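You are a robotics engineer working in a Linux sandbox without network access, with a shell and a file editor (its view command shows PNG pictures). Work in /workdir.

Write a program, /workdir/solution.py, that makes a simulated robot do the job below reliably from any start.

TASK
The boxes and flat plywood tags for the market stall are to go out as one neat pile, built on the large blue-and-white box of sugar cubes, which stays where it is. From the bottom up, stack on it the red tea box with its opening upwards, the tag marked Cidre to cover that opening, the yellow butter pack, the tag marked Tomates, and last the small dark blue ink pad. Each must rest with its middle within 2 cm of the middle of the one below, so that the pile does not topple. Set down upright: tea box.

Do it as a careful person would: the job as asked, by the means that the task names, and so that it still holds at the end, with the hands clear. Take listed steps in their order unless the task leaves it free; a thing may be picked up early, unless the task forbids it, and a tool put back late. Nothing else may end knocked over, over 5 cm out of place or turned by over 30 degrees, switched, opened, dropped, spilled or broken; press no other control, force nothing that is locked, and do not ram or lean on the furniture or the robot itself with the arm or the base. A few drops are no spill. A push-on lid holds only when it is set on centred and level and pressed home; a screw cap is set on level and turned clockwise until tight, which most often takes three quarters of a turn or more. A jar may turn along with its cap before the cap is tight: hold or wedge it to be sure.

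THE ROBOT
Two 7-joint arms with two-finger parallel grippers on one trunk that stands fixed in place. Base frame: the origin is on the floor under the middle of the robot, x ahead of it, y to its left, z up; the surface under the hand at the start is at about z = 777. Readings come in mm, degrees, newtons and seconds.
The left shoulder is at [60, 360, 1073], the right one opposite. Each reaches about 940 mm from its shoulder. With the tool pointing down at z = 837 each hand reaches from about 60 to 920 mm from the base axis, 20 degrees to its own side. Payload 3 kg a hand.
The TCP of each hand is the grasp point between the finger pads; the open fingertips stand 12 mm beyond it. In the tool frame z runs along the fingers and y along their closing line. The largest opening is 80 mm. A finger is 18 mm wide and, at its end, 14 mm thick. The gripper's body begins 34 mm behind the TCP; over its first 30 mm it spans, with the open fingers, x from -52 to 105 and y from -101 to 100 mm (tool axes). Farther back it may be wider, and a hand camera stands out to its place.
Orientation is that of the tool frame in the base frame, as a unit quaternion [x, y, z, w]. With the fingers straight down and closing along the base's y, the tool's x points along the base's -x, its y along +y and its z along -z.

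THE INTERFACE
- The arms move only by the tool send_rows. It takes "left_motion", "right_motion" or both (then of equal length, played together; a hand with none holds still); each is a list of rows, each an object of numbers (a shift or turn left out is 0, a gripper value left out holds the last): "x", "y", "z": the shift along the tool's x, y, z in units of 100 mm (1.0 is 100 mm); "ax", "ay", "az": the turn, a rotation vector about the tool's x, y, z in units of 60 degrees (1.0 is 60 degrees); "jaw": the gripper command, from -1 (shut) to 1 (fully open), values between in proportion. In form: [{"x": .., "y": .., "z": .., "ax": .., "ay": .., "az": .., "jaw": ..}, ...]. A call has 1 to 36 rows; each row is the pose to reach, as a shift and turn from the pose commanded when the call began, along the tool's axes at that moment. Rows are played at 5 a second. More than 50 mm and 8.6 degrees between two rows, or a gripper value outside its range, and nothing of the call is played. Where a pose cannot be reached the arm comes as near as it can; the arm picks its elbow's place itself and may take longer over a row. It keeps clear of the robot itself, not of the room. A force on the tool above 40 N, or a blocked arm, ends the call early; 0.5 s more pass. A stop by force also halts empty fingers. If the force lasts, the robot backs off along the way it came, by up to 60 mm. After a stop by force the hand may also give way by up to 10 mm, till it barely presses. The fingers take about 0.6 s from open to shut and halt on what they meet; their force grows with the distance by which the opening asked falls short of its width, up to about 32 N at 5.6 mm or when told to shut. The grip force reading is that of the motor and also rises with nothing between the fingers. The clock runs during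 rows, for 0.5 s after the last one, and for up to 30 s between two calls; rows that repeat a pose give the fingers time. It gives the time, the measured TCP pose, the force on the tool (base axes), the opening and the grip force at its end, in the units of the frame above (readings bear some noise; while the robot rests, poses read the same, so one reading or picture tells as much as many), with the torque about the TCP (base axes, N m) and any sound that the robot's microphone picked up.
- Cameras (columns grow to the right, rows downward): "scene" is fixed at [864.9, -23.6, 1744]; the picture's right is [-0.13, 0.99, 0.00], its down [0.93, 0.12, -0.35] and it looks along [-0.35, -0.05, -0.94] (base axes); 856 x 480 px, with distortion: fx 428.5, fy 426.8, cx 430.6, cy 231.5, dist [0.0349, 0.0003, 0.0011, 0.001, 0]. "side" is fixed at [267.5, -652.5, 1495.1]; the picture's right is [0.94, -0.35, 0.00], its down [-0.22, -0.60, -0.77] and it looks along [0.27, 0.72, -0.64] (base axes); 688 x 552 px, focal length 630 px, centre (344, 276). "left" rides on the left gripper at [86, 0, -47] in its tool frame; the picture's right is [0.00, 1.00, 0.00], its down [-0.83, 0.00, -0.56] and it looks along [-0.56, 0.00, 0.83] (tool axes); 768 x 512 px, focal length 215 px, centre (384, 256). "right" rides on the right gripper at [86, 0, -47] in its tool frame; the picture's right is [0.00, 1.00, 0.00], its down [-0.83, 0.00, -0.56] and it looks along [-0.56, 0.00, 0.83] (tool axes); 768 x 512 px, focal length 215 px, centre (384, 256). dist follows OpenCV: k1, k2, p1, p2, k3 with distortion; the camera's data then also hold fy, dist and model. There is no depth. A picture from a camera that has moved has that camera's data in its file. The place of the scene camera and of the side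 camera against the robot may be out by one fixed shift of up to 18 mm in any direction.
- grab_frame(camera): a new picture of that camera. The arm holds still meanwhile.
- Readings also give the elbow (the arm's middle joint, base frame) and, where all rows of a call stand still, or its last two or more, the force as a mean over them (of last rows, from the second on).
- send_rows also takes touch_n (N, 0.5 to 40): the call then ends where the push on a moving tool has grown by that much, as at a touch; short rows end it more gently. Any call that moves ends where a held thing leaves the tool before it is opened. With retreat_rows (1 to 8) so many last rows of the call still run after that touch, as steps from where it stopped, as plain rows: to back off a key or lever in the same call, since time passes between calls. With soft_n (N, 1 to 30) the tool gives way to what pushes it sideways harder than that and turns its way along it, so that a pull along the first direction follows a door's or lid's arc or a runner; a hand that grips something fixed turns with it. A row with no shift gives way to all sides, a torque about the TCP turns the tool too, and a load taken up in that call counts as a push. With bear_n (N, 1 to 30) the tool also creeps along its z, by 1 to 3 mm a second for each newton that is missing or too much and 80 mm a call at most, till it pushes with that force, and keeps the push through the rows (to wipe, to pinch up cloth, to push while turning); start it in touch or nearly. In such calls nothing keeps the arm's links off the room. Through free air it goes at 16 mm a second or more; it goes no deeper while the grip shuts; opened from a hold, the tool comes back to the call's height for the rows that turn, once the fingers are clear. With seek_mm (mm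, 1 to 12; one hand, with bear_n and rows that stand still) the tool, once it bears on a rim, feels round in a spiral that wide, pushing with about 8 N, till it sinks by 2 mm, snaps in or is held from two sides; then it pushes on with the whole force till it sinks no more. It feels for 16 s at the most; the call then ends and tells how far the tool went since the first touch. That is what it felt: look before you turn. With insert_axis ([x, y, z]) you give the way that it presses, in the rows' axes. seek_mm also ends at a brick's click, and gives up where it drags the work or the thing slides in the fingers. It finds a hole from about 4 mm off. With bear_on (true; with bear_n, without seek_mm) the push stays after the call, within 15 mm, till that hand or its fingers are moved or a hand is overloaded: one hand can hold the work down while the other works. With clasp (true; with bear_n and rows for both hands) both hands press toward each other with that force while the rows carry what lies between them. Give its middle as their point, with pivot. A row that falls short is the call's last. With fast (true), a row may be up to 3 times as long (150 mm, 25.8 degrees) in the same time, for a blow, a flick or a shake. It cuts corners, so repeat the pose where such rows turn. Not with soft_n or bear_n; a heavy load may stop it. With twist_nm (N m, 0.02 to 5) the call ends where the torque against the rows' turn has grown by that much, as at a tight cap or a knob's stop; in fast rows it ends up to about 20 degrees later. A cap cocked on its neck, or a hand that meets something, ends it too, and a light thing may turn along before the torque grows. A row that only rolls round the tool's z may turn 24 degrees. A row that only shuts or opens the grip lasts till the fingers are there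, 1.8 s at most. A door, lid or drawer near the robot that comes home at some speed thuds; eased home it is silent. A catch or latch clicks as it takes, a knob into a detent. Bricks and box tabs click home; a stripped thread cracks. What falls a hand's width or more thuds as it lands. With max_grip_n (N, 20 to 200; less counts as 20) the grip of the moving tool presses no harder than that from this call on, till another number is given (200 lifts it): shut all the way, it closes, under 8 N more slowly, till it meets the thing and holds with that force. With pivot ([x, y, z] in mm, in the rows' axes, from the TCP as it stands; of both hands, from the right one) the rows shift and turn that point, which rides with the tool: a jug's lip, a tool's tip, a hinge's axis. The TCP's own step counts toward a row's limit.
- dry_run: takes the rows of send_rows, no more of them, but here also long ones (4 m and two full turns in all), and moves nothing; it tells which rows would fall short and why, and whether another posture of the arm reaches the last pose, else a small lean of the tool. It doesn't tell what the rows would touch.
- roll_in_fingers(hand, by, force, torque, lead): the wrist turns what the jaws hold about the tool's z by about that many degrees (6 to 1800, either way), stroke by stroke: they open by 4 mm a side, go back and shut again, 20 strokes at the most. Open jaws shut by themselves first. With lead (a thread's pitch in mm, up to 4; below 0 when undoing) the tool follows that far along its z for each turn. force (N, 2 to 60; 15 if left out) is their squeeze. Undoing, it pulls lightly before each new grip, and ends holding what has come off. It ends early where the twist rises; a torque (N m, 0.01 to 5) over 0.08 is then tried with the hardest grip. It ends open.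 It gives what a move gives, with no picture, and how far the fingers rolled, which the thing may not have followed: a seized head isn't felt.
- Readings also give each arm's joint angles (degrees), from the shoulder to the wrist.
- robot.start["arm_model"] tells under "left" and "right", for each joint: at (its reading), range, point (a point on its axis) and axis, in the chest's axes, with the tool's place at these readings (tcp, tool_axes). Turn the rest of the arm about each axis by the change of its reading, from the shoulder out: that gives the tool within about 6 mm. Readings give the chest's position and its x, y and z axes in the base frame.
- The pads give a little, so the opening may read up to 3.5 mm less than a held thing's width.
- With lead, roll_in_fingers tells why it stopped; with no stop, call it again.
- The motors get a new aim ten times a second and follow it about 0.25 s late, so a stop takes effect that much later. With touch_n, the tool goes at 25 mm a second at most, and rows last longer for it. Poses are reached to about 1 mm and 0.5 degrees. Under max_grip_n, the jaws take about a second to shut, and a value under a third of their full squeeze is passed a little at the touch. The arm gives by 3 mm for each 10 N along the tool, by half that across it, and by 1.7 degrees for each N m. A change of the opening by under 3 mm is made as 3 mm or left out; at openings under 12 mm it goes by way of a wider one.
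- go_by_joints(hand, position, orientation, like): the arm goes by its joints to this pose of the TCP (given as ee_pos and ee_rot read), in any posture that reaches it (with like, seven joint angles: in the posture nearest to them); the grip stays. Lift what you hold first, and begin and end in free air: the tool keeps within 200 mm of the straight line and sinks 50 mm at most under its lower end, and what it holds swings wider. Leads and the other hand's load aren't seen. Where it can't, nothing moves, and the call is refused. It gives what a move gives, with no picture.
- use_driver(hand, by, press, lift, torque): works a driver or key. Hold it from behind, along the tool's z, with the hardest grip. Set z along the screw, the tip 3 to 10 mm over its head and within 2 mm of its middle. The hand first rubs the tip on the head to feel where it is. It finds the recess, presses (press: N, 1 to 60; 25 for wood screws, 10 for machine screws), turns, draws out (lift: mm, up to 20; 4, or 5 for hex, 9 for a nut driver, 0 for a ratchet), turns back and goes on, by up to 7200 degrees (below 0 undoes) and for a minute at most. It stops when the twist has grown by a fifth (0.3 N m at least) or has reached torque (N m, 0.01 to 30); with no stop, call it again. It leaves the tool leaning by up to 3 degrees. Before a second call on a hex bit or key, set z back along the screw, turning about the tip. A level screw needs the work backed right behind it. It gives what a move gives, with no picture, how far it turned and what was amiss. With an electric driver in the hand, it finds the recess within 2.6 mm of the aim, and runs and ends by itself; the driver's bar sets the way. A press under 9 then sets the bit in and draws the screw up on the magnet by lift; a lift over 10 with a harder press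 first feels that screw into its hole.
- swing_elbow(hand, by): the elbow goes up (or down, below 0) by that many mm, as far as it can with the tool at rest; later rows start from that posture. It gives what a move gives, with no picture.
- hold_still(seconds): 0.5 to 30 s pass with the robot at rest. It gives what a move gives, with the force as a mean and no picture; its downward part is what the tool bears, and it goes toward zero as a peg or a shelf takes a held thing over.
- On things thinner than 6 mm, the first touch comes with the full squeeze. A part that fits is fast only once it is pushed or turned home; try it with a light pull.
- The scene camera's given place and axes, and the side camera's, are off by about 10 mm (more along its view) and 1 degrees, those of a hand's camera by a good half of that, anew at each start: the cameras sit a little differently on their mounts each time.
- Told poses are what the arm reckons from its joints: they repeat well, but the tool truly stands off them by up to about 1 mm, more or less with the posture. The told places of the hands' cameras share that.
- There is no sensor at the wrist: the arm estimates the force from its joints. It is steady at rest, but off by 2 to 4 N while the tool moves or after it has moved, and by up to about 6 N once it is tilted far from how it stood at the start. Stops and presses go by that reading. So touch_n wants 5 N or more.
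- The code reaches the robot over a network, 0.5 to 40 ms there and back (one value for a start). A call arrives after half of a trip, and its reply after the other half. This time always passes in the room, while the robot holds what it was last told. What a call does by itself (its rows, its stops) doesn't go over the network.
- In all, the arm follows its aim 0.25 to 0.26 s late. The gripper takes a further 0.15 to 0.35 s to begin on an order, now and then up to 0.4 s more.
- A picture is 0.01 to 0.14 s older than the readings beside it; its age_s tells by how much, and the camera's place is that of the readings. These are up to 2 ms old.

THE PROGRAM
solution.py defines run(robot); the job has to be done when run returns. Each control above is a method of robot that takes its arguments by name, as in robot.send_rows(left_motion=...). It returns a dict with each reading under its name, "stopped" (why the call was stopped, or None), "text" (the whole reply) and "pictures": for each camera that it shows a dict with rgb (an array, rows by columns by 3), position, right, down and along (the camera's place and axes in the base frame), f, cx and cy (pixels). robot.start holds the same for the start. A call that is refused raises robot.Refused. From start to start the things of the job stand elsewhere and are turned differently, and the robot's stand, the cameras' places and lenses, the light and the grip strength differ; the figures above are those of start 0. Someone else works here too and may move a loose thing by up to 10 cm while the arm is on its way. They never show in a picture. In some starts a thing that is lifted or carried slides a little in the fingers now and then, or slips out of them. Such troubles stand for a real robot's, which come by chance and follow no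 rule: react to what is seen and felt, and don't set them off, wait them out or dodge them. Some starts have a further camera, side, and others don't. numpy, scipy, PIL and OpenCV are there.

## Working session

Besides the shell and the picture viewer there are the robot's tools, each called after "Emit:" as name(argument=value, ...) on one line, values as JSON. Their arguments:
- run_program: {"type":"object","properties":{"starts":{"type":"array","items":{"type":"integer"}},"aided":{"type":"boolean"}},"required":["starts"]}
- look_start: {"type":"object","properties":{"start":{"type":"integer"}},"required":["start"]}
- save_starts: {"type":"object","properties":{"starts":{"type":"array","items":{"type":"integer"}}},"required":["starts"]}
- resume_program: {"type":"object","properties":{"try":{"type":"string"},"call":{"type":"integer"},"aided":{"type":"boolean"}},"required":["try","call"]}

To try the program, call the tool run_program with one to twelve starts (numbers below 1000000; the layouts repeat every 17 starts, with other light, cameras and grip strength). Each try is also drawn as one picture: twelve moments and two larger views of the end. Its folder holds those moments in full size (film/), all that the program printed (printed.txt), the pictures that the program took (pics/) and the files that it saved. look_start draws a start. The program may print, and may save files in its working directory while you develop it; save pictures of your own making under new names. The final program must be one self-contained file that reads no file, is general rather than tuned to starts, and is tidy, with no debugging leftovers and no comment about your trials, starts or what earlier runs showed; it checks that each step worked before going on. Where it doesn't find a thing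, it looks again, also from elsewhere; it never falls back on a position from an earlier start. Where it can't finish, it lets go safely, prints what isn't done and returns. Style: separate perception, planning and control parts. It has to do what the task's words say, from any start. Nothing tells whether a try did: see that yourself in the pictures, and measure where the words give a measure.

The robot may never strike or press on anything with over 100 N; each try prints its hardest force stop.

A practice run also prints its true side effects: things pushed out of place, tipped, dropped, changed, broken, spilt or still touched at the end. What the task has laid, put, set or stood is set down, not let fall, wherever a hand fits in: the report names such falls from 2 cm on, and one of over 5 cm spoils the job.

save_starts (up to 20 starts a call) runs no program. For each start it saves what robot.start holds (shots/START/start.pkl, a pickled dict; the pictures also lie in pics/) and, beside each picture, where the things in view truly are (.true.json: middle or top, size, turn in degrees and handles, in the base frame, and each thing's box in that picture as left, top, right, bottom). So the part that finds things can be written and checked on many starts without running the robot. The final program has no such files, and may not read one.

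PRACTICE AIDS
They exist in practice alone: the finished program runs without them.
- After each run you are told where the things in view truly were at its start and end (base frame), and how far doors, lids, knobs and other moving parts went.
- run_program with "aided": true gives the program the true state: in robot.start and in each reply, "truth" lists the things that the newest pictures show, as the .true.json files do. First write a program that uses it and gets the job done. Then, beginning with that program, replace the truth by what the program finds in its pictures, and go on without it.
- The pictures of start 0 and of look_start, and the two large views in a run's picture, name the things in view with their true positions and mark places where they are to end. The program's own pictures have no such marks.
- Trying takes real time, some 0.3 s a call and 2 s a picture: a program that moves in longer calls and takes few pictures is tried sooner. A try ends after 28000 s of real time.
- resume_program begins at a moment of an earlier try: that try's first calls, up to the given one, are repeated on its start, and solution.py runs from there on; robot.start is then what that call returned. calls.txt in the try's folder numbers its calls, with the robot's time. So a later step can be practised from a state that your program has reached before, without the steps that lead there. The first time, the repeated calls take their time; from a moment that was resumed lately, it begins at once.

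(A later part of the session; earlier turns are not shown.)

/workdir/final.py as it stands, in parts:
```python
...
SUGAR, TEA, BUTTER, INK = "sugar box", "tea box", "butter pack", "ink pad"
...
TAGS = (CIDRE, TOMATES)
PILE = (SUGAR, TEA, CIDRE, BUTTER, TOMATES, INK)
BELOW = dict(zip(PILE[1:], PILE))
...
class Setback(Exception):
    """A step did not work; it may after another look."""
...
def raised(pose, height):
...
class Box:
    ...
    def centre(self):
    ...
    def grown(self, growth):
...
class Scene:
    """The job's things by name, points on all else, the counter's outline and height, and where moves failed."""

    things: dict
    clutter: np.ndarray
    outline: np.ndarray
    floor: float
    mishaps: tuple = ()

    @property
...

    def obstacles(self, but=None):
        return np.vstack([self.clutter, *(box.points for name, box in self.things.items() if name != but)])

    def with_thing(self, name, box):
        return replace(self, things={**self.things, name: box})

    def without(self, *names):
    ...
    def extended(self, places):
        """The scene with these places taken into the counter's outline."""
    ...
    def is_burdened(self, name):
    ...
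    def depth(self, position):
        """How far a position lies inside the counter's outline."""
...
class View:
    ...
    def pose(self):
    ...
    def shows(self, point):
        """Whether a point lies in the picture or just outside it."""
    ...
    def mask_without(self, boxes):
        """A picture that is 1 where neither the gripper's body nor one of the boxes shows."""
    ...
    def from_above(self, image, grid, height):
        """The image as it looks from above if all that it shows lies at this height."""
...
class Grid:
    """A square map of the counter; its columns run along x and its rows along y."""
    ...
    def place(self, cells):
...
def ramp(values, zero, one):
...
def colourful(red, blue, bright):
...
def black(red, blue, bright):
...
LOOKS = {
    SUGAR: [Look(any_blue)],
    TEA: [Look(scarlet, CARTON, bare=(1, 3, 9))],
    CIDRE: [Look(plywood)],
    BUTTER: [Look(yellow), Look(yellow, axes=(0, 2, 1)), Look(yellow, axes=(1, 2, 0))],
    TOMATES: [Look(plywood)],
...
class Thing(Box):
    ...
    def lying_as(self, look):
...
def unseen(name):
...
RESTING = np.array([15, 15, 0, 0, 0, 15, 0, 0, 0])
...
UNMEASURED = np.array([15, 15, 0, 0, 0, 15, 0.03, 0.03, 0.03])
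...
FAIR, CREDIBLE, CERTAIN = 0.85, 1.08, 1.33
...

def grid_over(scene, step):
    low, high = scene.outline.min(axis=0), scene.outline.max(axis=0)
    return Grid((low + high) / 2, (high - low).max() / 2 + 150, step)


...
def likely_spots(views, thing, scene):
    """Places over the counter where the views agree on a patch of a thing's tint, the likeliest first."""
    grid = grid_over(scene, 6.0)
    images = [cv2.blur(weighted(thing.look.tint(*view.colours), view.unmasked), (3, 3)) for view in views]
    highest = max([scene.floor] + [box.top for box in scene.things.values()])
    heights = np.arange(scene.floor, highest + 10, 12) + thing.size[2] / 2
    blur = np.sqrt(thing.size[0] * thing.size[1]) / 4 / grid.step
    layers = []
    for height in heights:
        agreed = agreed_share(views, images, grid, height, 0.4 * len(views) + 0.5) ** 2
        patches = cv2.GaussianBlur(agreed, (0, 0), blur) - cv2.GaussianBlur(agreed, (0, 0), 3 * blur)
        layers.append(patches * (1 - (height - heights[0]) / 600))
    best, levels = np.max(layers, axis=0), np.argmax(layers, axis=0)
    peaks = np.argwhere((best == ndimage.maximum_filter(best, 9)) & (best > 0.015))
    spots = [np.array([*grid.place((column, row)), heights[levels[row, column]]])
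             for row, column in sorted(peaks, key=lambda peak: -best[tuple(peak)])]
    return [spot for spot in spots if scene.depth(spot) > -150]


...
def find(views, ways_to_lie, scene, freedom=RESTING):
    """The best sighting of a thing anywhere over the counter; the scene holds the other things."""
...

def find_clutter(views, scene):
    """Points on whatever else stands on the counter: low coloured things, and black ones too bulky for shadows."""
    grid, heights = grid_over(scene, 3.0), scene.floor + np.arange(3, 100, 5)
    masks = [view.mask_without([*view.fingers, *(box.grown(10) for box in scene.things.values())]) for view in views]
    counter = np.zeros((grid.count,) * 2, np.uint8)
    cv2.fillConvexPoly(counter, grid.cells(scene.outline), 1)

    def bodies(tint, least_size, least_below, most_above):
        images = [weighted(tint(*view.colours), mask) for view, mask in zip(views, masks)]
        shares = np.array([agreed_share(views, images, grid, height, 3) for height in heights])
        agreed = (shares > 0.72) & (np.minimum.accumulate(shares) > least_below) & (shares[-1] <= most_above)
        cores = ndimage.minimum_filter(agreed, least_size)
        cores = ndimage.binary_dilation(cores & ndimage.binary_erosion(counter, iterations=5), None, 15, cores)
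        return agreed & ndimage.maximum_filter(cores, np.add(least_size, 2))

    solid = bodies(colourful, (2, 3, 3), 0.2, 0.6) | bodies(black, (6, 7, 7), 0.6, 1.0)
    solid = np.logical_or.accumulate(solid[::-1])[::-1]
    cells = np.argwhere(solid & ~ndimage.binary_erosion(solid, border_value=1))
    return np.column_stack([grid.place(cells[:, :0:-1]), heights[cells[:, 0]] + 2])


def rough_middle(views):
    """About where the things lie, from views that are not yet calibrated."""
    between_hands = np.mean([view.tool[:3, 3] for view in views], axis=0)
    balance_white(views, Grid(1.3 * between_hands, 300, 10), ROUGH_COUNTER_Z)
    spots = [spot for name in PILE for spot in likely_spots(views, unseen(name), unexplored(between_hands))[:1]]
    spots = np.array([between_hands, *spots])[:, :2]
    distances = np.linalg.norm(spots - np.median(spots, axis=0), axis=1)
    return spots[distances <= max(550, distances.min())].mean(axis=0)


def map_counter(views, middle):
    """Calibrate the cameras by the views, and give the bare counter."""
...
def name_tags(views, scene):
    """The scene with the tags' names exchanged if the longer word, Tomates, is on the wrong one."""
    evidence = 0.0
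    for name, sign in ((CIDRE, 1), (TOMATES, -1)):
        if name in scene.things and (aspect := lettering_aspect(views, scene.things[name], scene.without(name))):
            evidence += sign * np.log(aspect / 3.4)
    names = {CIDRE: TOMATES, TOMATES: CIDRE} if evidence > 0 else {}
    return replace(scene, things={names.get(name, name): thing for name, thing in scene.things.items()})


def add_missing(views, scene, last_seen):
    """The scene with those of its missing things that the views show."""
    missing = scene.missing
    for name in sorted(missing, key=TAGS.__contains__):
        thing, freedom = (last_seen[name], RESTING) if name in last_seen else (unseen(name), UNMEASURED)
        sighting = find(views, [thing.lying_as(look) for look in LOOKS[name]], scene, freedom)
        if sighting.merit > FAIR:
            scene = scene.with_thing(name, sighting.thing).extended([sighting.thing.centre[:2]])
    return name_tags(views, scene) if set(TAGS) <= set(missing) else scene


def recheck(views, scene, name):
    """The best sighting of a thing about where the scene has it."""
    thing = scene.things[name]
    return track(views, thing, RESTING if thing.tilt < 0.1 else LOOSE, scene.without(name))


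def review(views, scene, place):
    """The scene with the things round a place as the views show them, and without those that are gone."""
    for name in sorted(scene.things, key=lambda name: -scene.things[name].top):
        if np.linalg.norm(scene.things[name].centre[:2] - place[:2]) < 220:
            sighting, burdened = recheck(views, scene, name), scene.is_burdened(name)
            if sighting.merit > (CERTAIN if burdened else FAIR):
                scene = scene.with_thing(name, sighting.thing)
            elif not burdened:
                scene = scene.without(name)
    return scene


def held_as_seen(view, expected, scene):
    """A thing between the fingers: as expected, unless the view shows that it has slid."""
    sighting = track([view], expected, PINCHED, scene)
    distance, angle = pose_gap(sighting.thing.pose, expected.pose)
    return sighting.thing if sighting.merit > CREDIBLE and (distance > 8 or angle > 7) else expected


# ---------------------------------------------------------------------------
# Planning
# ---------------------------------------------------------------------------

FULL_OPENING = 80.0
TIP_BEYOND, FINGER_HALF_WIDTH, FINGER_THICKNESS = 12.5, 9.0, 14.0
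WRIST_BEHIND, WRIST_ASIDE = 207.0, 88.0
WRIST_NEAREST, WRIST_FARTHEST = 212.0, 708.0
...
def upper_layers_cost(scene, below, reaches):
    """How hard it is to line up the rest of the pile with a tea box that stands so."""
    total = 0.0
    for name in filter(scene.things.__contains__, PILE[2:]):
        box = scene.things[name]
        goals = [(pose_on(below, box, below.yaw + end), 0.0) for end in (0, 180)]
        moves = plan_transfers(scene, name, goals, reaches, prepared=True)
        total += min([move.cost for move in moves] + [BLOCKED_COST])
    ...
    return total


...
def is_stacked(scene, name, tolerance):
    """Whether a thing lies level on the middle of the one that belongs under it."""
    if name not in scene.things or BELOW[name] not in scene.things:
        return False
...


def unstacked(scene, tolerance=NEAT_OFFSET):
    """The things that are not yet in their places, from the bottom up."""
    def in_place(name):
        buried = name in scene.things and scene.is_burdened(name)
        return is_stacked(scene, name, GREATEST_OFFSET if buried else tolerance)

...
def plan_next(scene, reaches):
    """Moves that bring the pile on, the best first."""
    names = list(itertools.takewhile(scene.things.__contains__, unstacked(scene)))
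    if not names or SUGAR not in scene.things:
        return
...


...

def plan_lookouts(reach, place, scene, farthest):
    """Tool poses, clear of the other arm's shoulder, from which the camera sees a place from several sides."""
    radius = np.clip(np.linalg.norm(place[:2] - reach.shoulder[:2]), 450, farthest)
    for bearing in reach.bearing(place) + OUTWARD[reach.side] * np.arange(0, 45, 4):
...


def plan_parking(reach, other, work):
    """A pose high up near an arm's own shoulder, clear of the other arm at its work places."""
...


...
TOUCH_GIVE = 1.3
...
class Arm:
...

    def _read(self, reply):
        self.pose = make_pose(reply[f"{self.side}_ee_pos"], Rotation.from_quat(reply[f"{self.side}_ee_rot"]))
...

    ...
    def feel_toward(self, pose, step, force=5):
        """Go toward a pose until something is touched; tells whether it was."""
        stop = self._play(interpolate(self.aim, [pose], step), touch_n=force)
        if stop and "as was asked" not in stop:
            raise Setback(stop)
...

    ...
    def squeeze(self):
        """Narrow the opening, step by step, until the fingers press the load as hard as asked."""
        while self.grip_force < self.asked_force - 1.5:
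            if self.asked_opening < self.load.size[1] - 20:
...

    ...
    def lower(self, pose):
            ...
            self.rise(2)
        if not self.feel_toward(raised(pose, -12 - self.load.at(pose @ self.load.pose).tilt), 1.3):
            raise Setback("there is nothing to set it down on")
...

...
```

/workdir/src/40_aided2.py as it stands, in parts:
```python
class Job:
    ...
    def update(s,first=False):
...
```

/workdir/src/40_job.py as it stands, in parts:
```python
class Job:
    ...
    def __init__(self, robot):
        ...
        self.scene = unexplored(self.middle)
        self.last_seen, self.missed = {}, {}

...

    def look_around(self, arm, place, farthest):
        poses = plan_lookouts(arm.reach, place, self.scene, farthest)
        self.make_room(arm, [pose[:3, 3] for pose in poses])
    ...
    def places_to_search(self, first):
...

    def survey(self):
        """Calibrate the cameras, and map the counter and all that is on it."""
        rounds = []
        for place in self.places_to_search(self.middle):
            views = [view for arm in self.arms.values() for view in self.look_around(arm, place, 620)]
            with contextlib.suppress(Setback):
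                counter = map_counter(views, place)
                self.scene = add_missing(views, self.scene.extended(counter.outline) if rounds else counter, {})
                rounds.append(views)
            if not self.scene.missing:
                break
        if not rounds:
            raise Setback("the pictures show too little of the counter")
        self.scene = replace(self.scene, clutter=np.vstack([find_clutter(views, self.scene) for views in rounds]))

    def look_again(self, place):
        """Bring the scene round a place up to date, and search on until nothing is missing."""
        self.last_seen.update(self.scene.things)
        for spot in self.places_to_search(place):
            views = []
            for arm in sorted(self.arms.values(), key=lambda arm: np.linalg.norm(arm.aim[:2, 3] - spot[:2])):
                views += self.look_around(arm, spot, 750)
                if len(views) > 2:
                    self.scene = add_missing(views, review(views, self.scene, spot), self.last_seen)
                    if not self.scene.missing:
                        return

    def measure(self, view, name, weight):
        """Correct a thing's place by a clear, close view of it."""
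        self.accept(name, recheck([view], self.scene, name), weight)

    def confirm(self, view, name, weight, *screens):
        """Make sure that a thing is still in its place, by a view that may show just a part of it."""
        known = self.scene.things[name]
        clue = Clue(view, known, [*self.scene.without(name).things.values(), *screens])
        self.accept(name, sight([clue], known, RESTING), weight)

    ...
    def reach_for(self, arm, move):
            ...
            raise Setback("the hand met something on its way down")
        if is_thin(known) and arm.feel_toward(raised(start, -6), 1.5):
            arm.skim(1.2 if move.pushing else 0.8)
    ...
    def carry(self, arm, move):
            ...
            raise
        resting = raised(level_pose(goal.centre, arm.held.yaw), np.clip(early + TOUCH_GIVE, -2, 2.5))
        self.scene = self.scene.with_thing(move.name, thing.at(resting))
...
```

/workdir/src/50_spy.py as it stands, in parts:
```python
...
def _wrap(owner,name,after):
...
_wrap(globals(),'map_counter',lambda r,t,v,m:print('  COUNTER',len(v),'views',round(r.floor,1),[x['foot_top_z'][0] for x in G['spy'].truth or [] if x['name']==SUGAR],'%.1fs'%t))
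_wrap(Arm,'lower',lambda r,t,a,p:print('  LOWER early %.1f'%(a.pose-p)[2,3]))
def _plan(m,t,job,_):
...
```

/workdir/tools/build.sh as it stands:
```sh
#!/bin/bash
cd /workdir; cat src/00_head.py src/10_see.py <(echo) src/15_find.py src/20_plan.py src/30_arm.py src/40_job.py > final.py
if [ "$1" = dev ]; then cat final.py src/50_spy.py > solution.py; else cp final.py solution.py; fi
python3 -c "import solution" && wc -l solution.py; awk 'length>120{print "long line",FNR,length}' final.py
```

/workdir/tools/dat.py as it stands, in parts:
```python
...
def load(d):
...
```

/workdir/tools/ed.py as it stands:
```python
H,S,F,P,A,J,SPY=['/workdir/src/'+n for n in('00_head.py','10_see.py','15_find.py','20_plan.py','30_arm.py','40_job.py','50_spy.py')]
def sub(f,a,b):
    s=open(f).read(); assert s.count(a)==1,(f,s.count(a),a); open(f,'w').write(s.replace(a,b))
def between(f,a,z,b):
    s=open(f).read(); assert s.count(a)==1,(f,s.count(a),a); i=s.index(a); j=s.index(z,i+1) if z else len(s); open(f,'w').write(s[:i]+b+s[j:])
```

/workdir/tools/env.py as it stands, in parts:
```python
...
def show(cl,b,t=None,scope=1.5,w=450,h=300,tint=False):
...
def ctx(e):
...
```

View /workdir/viz/m.png

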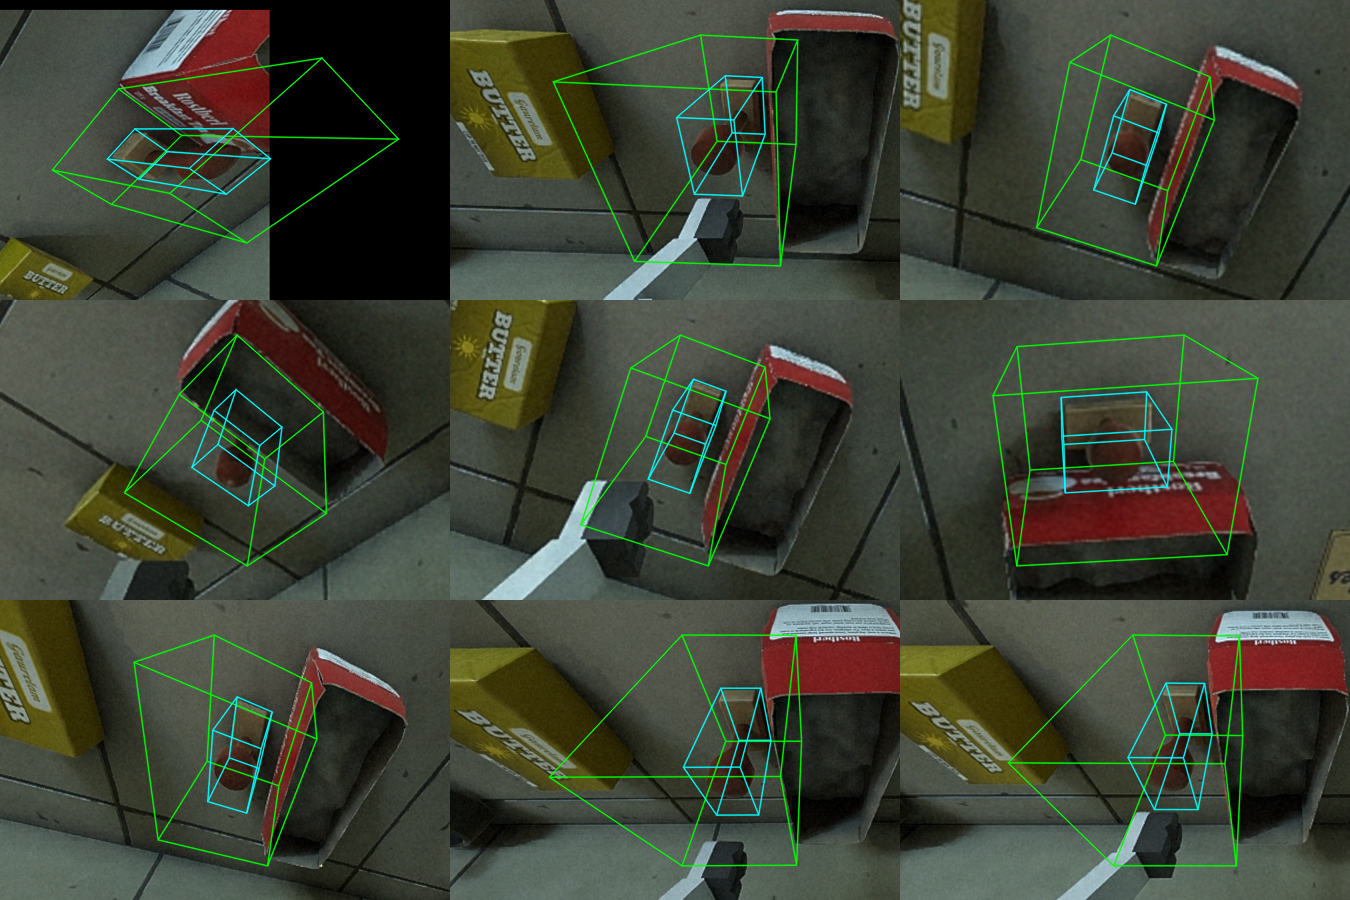

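```bash
cd /workdir && cp -r src src_bak3 && cat > /tmp/e.py <<'E'
exec(open('/workdir/tools/ed.py').read())
# --- scene with doubted things
between(H,'''    """The job's things by name, points''','''    def obstacles(self''','''    """The job's things by name, points on all else, and the counter's outline and height.

    mishaps are the places where moves failed; doubted things did not show where they are noted.
    """

    things: dict
    clutter: np.ndarray
    outline: np.ndarray
    floor: float
    mishaps: tuple = ()
    doubted: frozenset = frozenset()

    @property
    def missing(self):
        return [name for name in PILE if not self.has(name)]

    def has(self, name):
        return name in self.things and name not in self.doubted

''')
sub(H,"return replace(self, things={**self.things, name: box})","return replace(self, things={**self.things, name: box}, doubted=self.doubted - {name})")
sub(P,"if name not in scene.things or BELOW[name] not in scene.things:","if not (scene.has(name) and scene.has(BELOW[name])):")
sub(P,"names = list(itertools.takewhile(scene.things.__contains__, unstacked(scene)))\n    if not names or SUGAR not in scene.things:","names = list(itertools.takewhile(scene.has, unstacked(scene)))\n    if not names or not scene.has(SUGAR):")
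sub(P,"filter(scene.things.__contains__, PILE[2:])","filter(scene.has, PILE[2:])")
sub(P,"buried = name in scene.things and scene.is_burdened(name)","buried = scene.has(name) and scene.is_burdened(name)")
between(F,'def add_missing(','def recheck(','''def add_missing(views, scene, last_seen):
    """The scene with those of its missing things that the views show."""
    missing = scene.missing
    for name in sorted(missing, key=lambda name: (name in scene.doubted, name in TAGS)):
        if name in scene.doubted and scene.is_burdened(name):
            continue
        thing, freedom = (last_seen[name], RESTING) if name in last_seen else (unseen(name), UNMEASURED)
        sighting = find(views, [thing.lying_as(look) for look in LOOKS[name]], scene.without(name), freedom)
        if sighting.merit > (FAIR if name == SUGAR else CREDIBLE) + max(-scene.depth(sighting.thing.centre), 0) / 500:
            scene = scene.with_thing(name, sighting.thing).extended([sighting.thing.centre[:2]])
    return name_tags(views, scene) if set(TAGS) <= set(missing) else scene


''')
between(F,'def review(','def held_as_seen(','''def review(views, scene, place):
    """The scene with the things round a place as the views show them; those that should show and don't are doubted."""
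    for name in sorted(scene.things, key=lambda name: -scene.things[name].top):
        if np.linalg.norm(scene.things[name].centre[:2] - place[:2]) < 220:
            sighting = recheck(views, scene, name)
            if scene.is_burdened(name):
                scene = scene.with_thing(name, sighting.thing if sighting.merit > CERTAIN else scene.things[name])
            elif sighting.merit > FAIR:
                scene = scene.with_thing(name, sighting.thing)
            else:
                scene = replace(scene, doubted=scene.doubted | {name})
    return scene


def bring_up_to_date(views, scene, place, last_seen):
    """Find and review by turns, since a thing that has moved may hide or uncover others."""
    scene = add_missing(views, scene, last_seen)
    for _ in PILE:
        reviewed = review(views, scene, place)
        scene = add_missing(views, reviewed, last_seen) if reviewed.doubted - scene.doubted else reviewed
        if scene.missing == reviewed.missing:
            break
    return scene


''')
sub(F,"if name in scene.things and (aspect","if scene.has(name) and (aspect")
sub(F,'''    return replace(scene, things={names.get(name, name): thing for name, thing in scene.things.items()})''','''    return replace(scene, things={names.get(name, name): thing for name, thing in scene.things.items()},
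                   doubted=frozenset(names.get(name, name) for name in scene.doubted))''')
# --- arm
sub(A,'''        if stop and "as was asked" not in stop:''','''        if stop and self.load is not None and "as was asked" not in stop:''')
sub(A,'''until the fingers press the load as hard as asked."""
        while self.grip_force < self.asked_force - 1.5:''','''until the fingers press the load as hard as asked, or as they can."""
        while self.grip_force < self.asked_force - 1.5 and self.asked_opening > self.opening - 10:''')
sub(J,"arm.feel_toward(raised(start, -6), 1.5)","arm.feel_toward(raised(start, -6), 0.9)")
sub(J,"np.clip(early + TOUCH_GIVE, -2, 2.5)","np.clip(early + TOUCH_GIVE, -0.5, 2.5)")
E
python3 /tmp/e.py; grep -h -A2 "LOWER" runs/013*/printed.txt | grep LOWER | awk '{printf "%s ",$3}'; grep -h -A4 "LOWER" runs/013*/printed.txt | grep "TRACK" | sed 's/.*#[0-9]* //; s/ 1 sup.*err//' | awk '{printf "%s | ",$0}' | sed 's/ttilt 0//g; s/  */ /g' | cut -c1-2500
```

```text
-0.0 -0.4 -1.5 -1.5 -0.4 0.9 0.2 0.0 -3.7 2.3 -4.1 2.3 -4.2 -0.3 4.9 -2.0 0.1 1.1 -2.7 -1.2 -0.1 -0.5 0.2 -0.2 -0.2 -2.6 -0.8 -0.2 1.5 -2.2 0.1 0.8 -4.9 1.0 -0.4 -0.7 0.2 -1.4 -2.3 2.9 -0.3 -0.9 -1.1 -2.0 -11.2 5.5 3.7 -0.6 -0.1 -4.7 0.5 0.7 4.6 0.3 -1.7 -0.1 1.1 -0.3 -0.0 1.8 -3.6 0.7 0.0 -0.2 -0.7 -0.4 -1.7 3.2 0.9 -1.1 tea box [-2.4 1.8 -0.4] 0.9 | ink pad [-3.3 0.4 0.2] -0.7 | tag Cidre [-2.3 -0.2 -0.8] -0.8 | butter pack [ 0.5 0.7 -1.7] -0.0 | tag Tomates [-0.1 0. -1.5] -0.2 | ink pad [-1.3 0.5 0.6] 0.1 | butter pack [-0. 1.4 0.3] -0.0 | tea box [-1.3 1.1 -0.3] -0.1 | tag Cidre [-0.4 1.1 -2.5] -0.8 | butter pack [-0.3 0.3 -0.9] 0.1 | tea box [-2.3 0.8 1.4] -0.0 | tea box [-2.2 1.2 0.9] 0.2 | tag Cidre [-0.8 -0.5 -1.3] -0.4 ttilt 180 | tag Tomates [-0.7 0.1 0.4] 0.4 | tea box [-0.4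 1.6 -0.2] 0.5 | tag Cidre [-0. 0.2 -1.6] 0.5 | butter pack [ 0.7 0.2 -0.7] 0.1 | tag Tomates [-0.2 -0.7 1.2] -0.8 | ink pad [0.2 1.2 0.8] 0.7 | tea box [ 0.8 -0.5 -0.4] 0.4 | tag Cidre [ 0.1 -0.6 -0.2] 0.3 | butter pack [ 2.3 -1.1 -0.1] 0.1 | tag Tomates [-0.4 -1. 0.6] 0.0 | ink pad [-0.3 -0.9 1.6] -0.3 | butter pack [-0.2 1.2 0.4] 1.3 | tea box [-0.7 -0.1 -2.1] 0.5 | tag Cidre [ 0.7 1.1 -2.3] -0.3 | ink pad [-0. -0.3 0. ] 0.2 | butter pack [-0.4 2.3 0.4] 2.0 | tag Tomates [-0.5 0.4 -0.4] 0.4 | ink pad [-0.4 0.1 1.8] -0.0 | tea box [-3. 2. -0.1] 1.0 | tag Cidre [-2.3 0.9 -1.9] -0.5 | butter pack [-2.1 1.2 0.5] -0.2 | tag Tomates [-1.5 0.8 0.4] -0.0 | ink pad [-0.9 1.3 1. ] -0.1 | butter pack [0.6 0.3 0.9] 0.9 | tea box [-0.8 1.2 -0.8] 1.6 | tag Cidre [-0.7 1.2 -2.3] 1.0 | butter pack [ 0.8 -0.3 -0.4] -0.1 | tag Tomates [-1.3 -0.1 -0. ] -0.5 | ink pad [-1.5 -0.1 0.4] -0.4 | tea box [-0.9 -0.3 -1.7] 0.9 | tag Cidre [-0.2 -0.1 -3. ] -0.2 | butter pack [ 2.1 1. -4.9] 0.7 | tag Tomates [ 0.3 0.1 -3.3] -0.1 | ink pad [ 0.8 -1.4 -0.8] -0.4 | tea box [-1.2 2.2 0. ] 0.8 | tea box [-1.8 1.3 -0.1] -0.1 | tag Cidre [ 0.5 0.2 -2.1] 0.1 | butter pack [-0.6 1.1 -1.3] 0.8 | tag Tomates [-0.3 0.4 0.7] -0.6 | ink pad [-4.4 1.5 3.1] -0.5 | tea box [-1.3 -0.9 0.1] 0.8 | tag Cidre [-0. -0.1 -1.4] 0.3 | butter pack [-1. -0.6 -0.8] -0.3 | tag Tomates [-1.3 -0.5 0.9] 0.5 | ink pad [-1. -1. 2.8] 0.1 | tea box [-1.1 1.7 0.6] 0.3 | tea box [-1.8 0.1 0.1] 1.6 | tag Cidre [ 0.1 0.5 -2.4] -0.3 | butter pack [ 1. 0.2 -1.1] 0.7 | tag Tomates [ 0.5 -0. -0.4] -0.6 | ink pad [ 0.3 -1.1 0.6] 0.1 | tea box [-1.7 1. -0.5] 1.8 | butter pack [0.6 0.9 1.3] 0.7 | tag Cidre [ 0.2 0.4 -1.8] 0.3 | butter pack [ 0.5 0.3 -0.2] 0.3 | tag Tomates [-2.3 0.2 1.1] 0.3 | ink pad [-1.6 -0.6 1.2] -0.0 | 
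```

```bash
cd /workdir && grep -B18 -A4 "LOWER early -11.2" runs/013_start66/printed.txt | cut -c1-170;  grep -B7 -A4 "LOWER early -4.[0-9]" runs/013_start6[347]/printed.txt | cut -c30-190
```

```text
   #68 t=90.3 l n=2 [578.3, 536.6, 918.1] F=[1.4, 0.4, 0.2] w=79.9 g=0.1  
   #69 t=91.7 l n=4 [577.8, 536.6, 983.0] F=[1.5, -0.8, -0.1] w=79.9 g=0.0  
  TRACK #70 tag Cidre 1 sup 0.62 ov 0.64 merit 1.07 gap 0.5 0.1 at [578. 536. 908.] yaw 94 tilt 0 err [-0.2 -0.1 -3. ] -0.2 ttilt 0
PLAN #71 butter pack STACK left cost 1.5 grip [8. 0. 6.] [-2. 16.] [94. 16.] by [ 63. 144. 132.] 74 0.2s
   #72 t=95.6 l n=15 [507.7, 392.8, 867.2] F=[0.0, 0.6, 1.6] w=73.9 g=0.1  
  TRACK #73 butter pack 1 sup 0.88 ov 0.87 merit 1.48 gap 0.5 0.0 at [515. 393. 797.] yaw 178 tilt 0 err [ 1.   0.6 -0.5] 0.5 ttilt 0
   #74 t=96.4 l n=1 [507.4, 393.3, 852.0] F=[1.1, 0.0, 1.1] w=73.9 g=0.1  
   #75 t=99.1 l n=11 [506.9, 392.2, 801.3] F=[1.1, 0.4, 1.9] w=73.9 g=0.1  
  CONFIRM butter pack sup 0.54 ov 0.91 merit 1.18 gap 0.8 0.5 at [514. 393. 797.] yaw 177 tilt 0 err [ 0.4  0.9 -0.5] 0.0 ttilt 0
   #77 t=100.9 l n=2 [507.0, 392.4, 801.4] F=[1.0, 0.7, 1.4] w=60.4 g=15.9  
   #78 t=102.0 l n=3 [507.6, 392.9, 843.8] F=[0.9, -0.4, -2.0] w=60.4 g=15.6  
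  TRACK #79 butter pack held sup 0.60 ov 0.93 merit 1.25 gap 1.8 2.5 at [516. 392. 837.] yaw 178 tilt 2 err [ 1.5  0.5 -1.8] 1.0 ttilt 0
   #80 t=106.1 l n=17 [578.8, 527.4, 970.7] F=[1.0, -0.2, -2.1] w=60.4 g=16.2  
  TRACK #81 butter pack held sup 0.94 ov 0.96 merit 1.61 gap 6.9 8.5 at [578. 535. 959.] yaw -86 tilt 8 err [ 1.4 -0.4 -7. ] 0.6 ttilt 1
  CONFIRM tag Cidre sup 0.77 ov 0.48 merit 1.11 gap 0.9 0.1 at [578. 536. 908.] yaw 94 tilt 0 err [ 0.3  0.4 -3. ] -0.1 ttilt 0
   #82 t=107.0 l n=1 [578.8, 527.4, 970.4] F=[1.4, -0.6, -2.1] w=60.4 g=15.9  
   #83 t=108.3 l n=4 [579.0, 527.9, 954.9] F=[2.0, -0.3, -1.9] w=60.4 g=16.0  
   #84 t=112.5 l n=22 [578.6, 528.1, 935.7] F=[1.5, -0.7, -0.5] w=60.4 g=15.8 stopped in row 18 (left hand): the force on the tool changed by as muc 
  LOWER early -11.2
   #85 t=113.8 l n=2 [578.8, 528.2, 934.8] F=[1.4, 0.0, 0.6] w=74.2 g=0.1  
   #86 t=115.1 l n=4 [578.6, 527.6, 1000.2] F=[2.2, 0.8, 0.8] w=74.2 g=0.0  
  TRACK #87 butter pack 1 sup 0.62 ov 0.79 merit 1.18 gap 1.2 0.6 at [577. 536. 926.] yaw -85 tilt 0 err [ 2.1  1.  -4.9] 0.7 ttilt 0
PLAN #88 tag Tomates STACK left cost 1.6 grip [ 8. -0. 12.] [-3.  0.] [94.  0.] by [247.   7. 168.] 80 0.1s
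  TRACK #62 tag Cidre held sup 0.88 ov 0.54 merit 1.26 gap 1.5 0.5 at [368. 371. 804.] yaw -1 tilt 0 err [-1.9  0.2  0.2] 0.2 ttilt 0
   #63 t=81.2 l n=14 [672.7, 523.1, 942.8] F=[-1.1, -0.9, -0.9] w=69.1 g=17.5  
  TRACK #64 tag Cidre held sup 0.95 ov 0.64 merit 1.40 gap 1.6 0.1 at [664. 524. 931.] yaw -7 tilt 0 err [-2.1  0.9  0.7] -0.1 ttilt 0
  CONFIRM tea box sup 0.99 ov 0.35 merit 1.23 gap 0.3 0.6 at [664. 523. 867.] yaw 172 tilt 0 err [-3.   1.4 -0.1] 0.3 ttilt 0
   #65 t=82.0 l n=1 [672.4, 521.8, 942.4] F=[0.2, -0.2, -1.7] w=69.1 g=17.3  
   #66 t=83.3 l n=4 [672.0, 522.2, 929.3] F=[0.9, -0.5, 0.2] w=69.1 g=17.6  
   #67 t=86.5 l n=16 [672.3, 521.8, 916.3] F=[-0.6, 0.1, 0.7] w=69.1 g=18.0 stopped in row 14 (left hand): the force on the tool changed by as muc 
  LOWER early -4.9
   #68 t=87.8 l n=2 [672.2, 521.8, 916.2] F=[-1.3, -0.1, 0.4] w=80.0 g=0.1  
   #69 t=89.2 l n=4 [672.4, 522.2, 980.9] F=[0.7, -1.4, -1.1] w=80.0 g=0.0  
  TRACK #70 tag Cidre 1 sup 0.63 ov 0.72 merit 1.14 gap 0.4 0.3 at [664. 523. 906.] yaw -8 tilt 0 err [-2.3  0.9 -1.9] -0.5 ttilt 0
PLAN #71 butter pack STACK left cost 0.1 grip [ 0.  0. -2.] [-0.  0.] [-7.  0.] by [  9. 327. 134.] 74 0.1s

  TRACK #125 tag Cidre held sup 0.91 ov 0.74 merit 1.43 gap 0.1 0.1 at [592.  98. 798.] yaw 142 tilt 0 err [ 0.3  0.4 -0.3] 0.0 ttilt 0
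   #126 t=173.9 r n=13 [807.2, -35.4, 939.7] F=[-1.6, -1.2, -0.8] w=68.9 g=20.0  
  TRACK #127 tag Cidre held sup 0.99 ov 0.72 merit 1.49 gap 0.2 0.5 at [818. -24. 925.] yaw -133 tilt 1 err [ 1.   0.8 -0.8] 0.4 ttilt 0
  CONFIRM tea box sup 0.86 ov 0.72 merit 1.36 gap 1.3 0.4 at [818. -24. 862.] yaw -132 tilt 0 err [-2.5 -0.1 -0.1] -0.5 ttilt 0
   #128 t=174.7 r n=1 [807.4, -35.6, 939.6] F=[-1.4, -1.5, -0.6] w=68.9 g=20.0  
   #129 t=176.1 r n=4 [807.6, -35.6, 924.7] F=[-0.6, -1.2, -0.2] w=68.9 g=19.8  
   #130 t=179.2 r n=16 [806.9, -35.8, 912.3] F=[-1.8, -0.5, 1.3] w=69.1 g=20.9 stopped in row 13 (right hand): the force on the tool changed by as mu 
  LOWER early -4.7
   #131 t=180.6 r n=2 [806.9, -35.8, 912.2] F=[-1.6, -0.6, 0.3] w=79.9 g=0.0  
   #132 t=181.9 r n=4 [807.5, -36.2, 976.6] F=[-1.2, -1.6, -1.2] w=79.9 g=0.1  
  TRACK #133 tag Cidre 1 sup 0.99 ov 0.62 merit 1.42 gap 1.6 0.5 at [817. -25. 900.] yaw -133 tilt 0 err [ 0.5  0.2 -2.1] 0.1 ttilt 0
PLAN #134 butter pack STACK right cost 2.0 grip [8. 0. 1.] [-37.  16.] [47. 16.] by [178. 305. 134.] 74 3.9s
```

```bash
cd /workdir && cat > /tmp/e.py <<'E'
exec(open('/workdir/tools/ed.py').read())
sub(J,"np.clip(early + TOUCH_GIVE, -0.5, 2.5)","np.clip(early + TOUCH_GIVE, 0, 2.5)")
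sub(A,"raised(pose, -12 - self.load","raised(pose, -16 - self.load")
between(F,'def find_clutter(','def rough_middle(','''class ClutterMap:
    """Sums up for each cell over the counter, near views weighing more, how coloured and how black it shows."""

    def __init__(self, scene):
        self.grid, self.heights = grid_over(scene, 3.0, 20), scene.floor + np.arange(3, 100, 5)
        self.counter = cv2.fillConvexPoly(np.zeros((self.grid.count,) * 2, np.uint8), self.grid.cells(scene.outline), 1)
        self.sums = np.zeros((len(self.heights), *self.counter.shape, 3), np.float32)

    def add(self, views, scene):
        places = self.grid.place(np.indices(self.counter.shape).T)
        for view in views:
            mask = view.mask_without([*view.fingers, *(box.grown(10) for box in scene.things.values())])
            image = cv2.merge([colourful(*view.colours) * mask, black(*view.colours) * mask, np.float32(mask)])
            weight = np.float32(0.5 + ramp(np.linalg.norm(places - view.pose[:2, 3], axis=-1, keepdims=True), 450, 150))
            for layer, height in zip(self.sums, self.heights):
                layer += weight * view.from_above(image, self.grid, height)

    def _bodies(self, channel, least_size, least_below, most_above):
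        shares = self.sums[..., channel] / np.maximum(self.sums[..., 2], 3)
        agreed = (shares > 0.72) & (np.minimum.accumulate(shares) > least_below) & (shares[-1] <= most_above)
        cores = ndimage.minimum_filter(agreed, least_size)
        cores = ndimage.binary_dilation(cores & ndimage.binary_erosion(self.counter, iterations=5), None, 15, cores)
        return agreed & ndimage.maximum_filter(cores, np.add(least_size, 2))

    def points(self):
        """Points on whatever else stands on the counter: low coloured things, and black ones too bulky for shadows."""
        solid = self._bodies(0, (2, 3, 3), 0.2, 0.6) | self._bodies(1, (6, 7, 7), 0.6, 1.0)
        solid = np.logical_or.accumulate(solid[::-1])[::-1]
        cells = np.argwhere(solid & ~ndimage.binary_erosion(solid, border_value=1))
        return np.column_stack([self.grid.place(cells[:, :0:-1]), self.heights[cells[:, 0]] + 2])


''')
sub(F,'''def grid_over(scene, step):
    low, high = scene.outline.min(axis=0), scene.outline.max(axis=0)
    return Grid((low + high) / 2, (high - low).max() / 2 + 150, step)''','''def grid_over(scene, step, margin):
    low, high = scene.outline.min(axis=0), scene.outline.max(axis=0)
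    return Grid((low + high) / 2, (high - low).max() / 2 + margin, step)''')
sub(F,"grid = grid_over(scene, 6.0)","grid = grid_over(scene, 6.0, 150)")
sub(F,"grid_over(scene, 3.0, 20)","grid_over(scene, 3.0, 50)")
sub(P,"def plan_lookouts(reach, place, scene, farthest):","def plan_lookouts(reach, place, scene, radii):")
sub(P,"450, farthest)","*radii)")
sub(P,"def plan_parking(",'''def plan_close_looks(scene):
    """The middles of the groups in which the things lie, from right to left."""
    places, middles = np.array([box.centre[:2] for box in scene.things.values()]), []
    while len(places):
        group = np.linalg.norm(places - places[places[:, 1].argmin()], axis=1) < 190
        middles.append((places[group].min(axis=0) + places[group].max(axis=0)) / 2)
        places = places[~group]
    return middles


def plan_parking(''')
sub(J,"def look_around(self, arm, place, farthest):\n        poses = plan_lookouts(arm.reach, place, self.scene, farthest)","def look_around(self, arm, place, radii):\n        poses = plan_lookouts(arm.reach, place, self.scene, radii)")
between(J,"    def survey(self):","    def measure(",'''    def survey(self):
        """Calibrate the cameras, and map the counter and all that is on it."""
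        calibrated = []
        for place in self.places_to_search(self.middle):
            views = [view for arm in self.arms.values() for view in self.look_around(arm, place, (450, 620))]
            with contextlib.suppress(Setback):
                counter = map_counter(views, place)
                self.scene = add_missing(views, self.scene.extended(counter.outline) if calibrated else counter, {})
                calibrated += views
            if not self.scene.missing:
                break
        if not calibrated:
            raise Setback("the pictures show too little of the counter")
        self.clutter_map = ClutterMap(self.scene)
        self.map_clutter(calibrated)
        for place in plan_close_looks(self.scene):
            self.look_again(place)

    def map_clutter(self, views):
        self.clutter_map.add(views, self.scene)
        self.scene = replace(self.scene, clutter=self.clutter_map.points())

    def look_again(self, place):
        """Bring the scene round a place up to date, and search on until nothing is missing."""
        self.last_seen.update(self.scene.things)
        for spot in self.places_to_search(place):
            views = []
            for arm in sorted(self.arms.values(), key=lambda arm: arm.remoteness(spot)):
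                views += self.look_around(arm, spot, (340, 750))
                if len(views) > 2:
                    self.scene = bring_up_to_date(views, self.scene, spot, self.last_seen)
                    if not self.scene.missing:
                        self.map_clutter(views)
                        return

''')
sub(J,"self.last_seen, self.missed = {}, {}","self.last_seen, self.missed, self.clutter_map = {}, {}, None")
sub(A,"    def _read(self, reply):",'''    def remoteness(self, place):
        from_shoulder, from_hand = np.linalg.norm([self.reach.shoulder[:2], self.aim[:2, 3]] - place[:2], axis=1)
        return from_shoulder + from_hand / 3

    def _read(self, reply):''')
sub(SPY,"_wrap(Arm,'lower'","_wrap(Job,'map_clutter',lambda r,t,job,v:print('  CLUTTER #%d'%G['spy'].n,len(job.scene.clutter),'%.1fs'%t))\n_wrap(Arm,'lower'")
E
python3 /tmp/e.py; tools/build.sh dev; cat > /tmp/a.py <<'E'
exec(open('/workdir/tools/env.py').read())
st,log=load('013_start60')
E=[e for e in log if 143<=e['n']<=161]; V=[ctx(e)[0] for e in E]; sc=ctx(E[0])[1]; last=ctx([e for e in log if e['n']<139][-1])[1].things
t0=time.time(); s2=bring_up_to_date(V,sc,np.array([657,320,0]),last); print(time.time()-t0,s2.missing,{n:b.centre.round() for n,b in s2.things.items()})
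t0=time.time(); m=ClutterMap(s2); m.add(V,s2); print(time.time()-t0); print(len(m.points()),time.time()-t0)
print(sc.depth(np.array([875,-35])))
E
python3 /tmp/a.py
```

```text
1907 solution.py
1.5557646751403809 [] {'sugar box': array([659., 319., 812.]), 'ink pad': array([448., 215., 792.]), 'tea box': array([660., 319., 879.]), 'tag Cidre': array([657., 320., 917.]), 'butter pack': array([656., 321., 940.]), 'tag Tomates': array([657., 321., 961.])}
0.1707324981689453
4087 0.2593727111816406
-44.44722034907301
```

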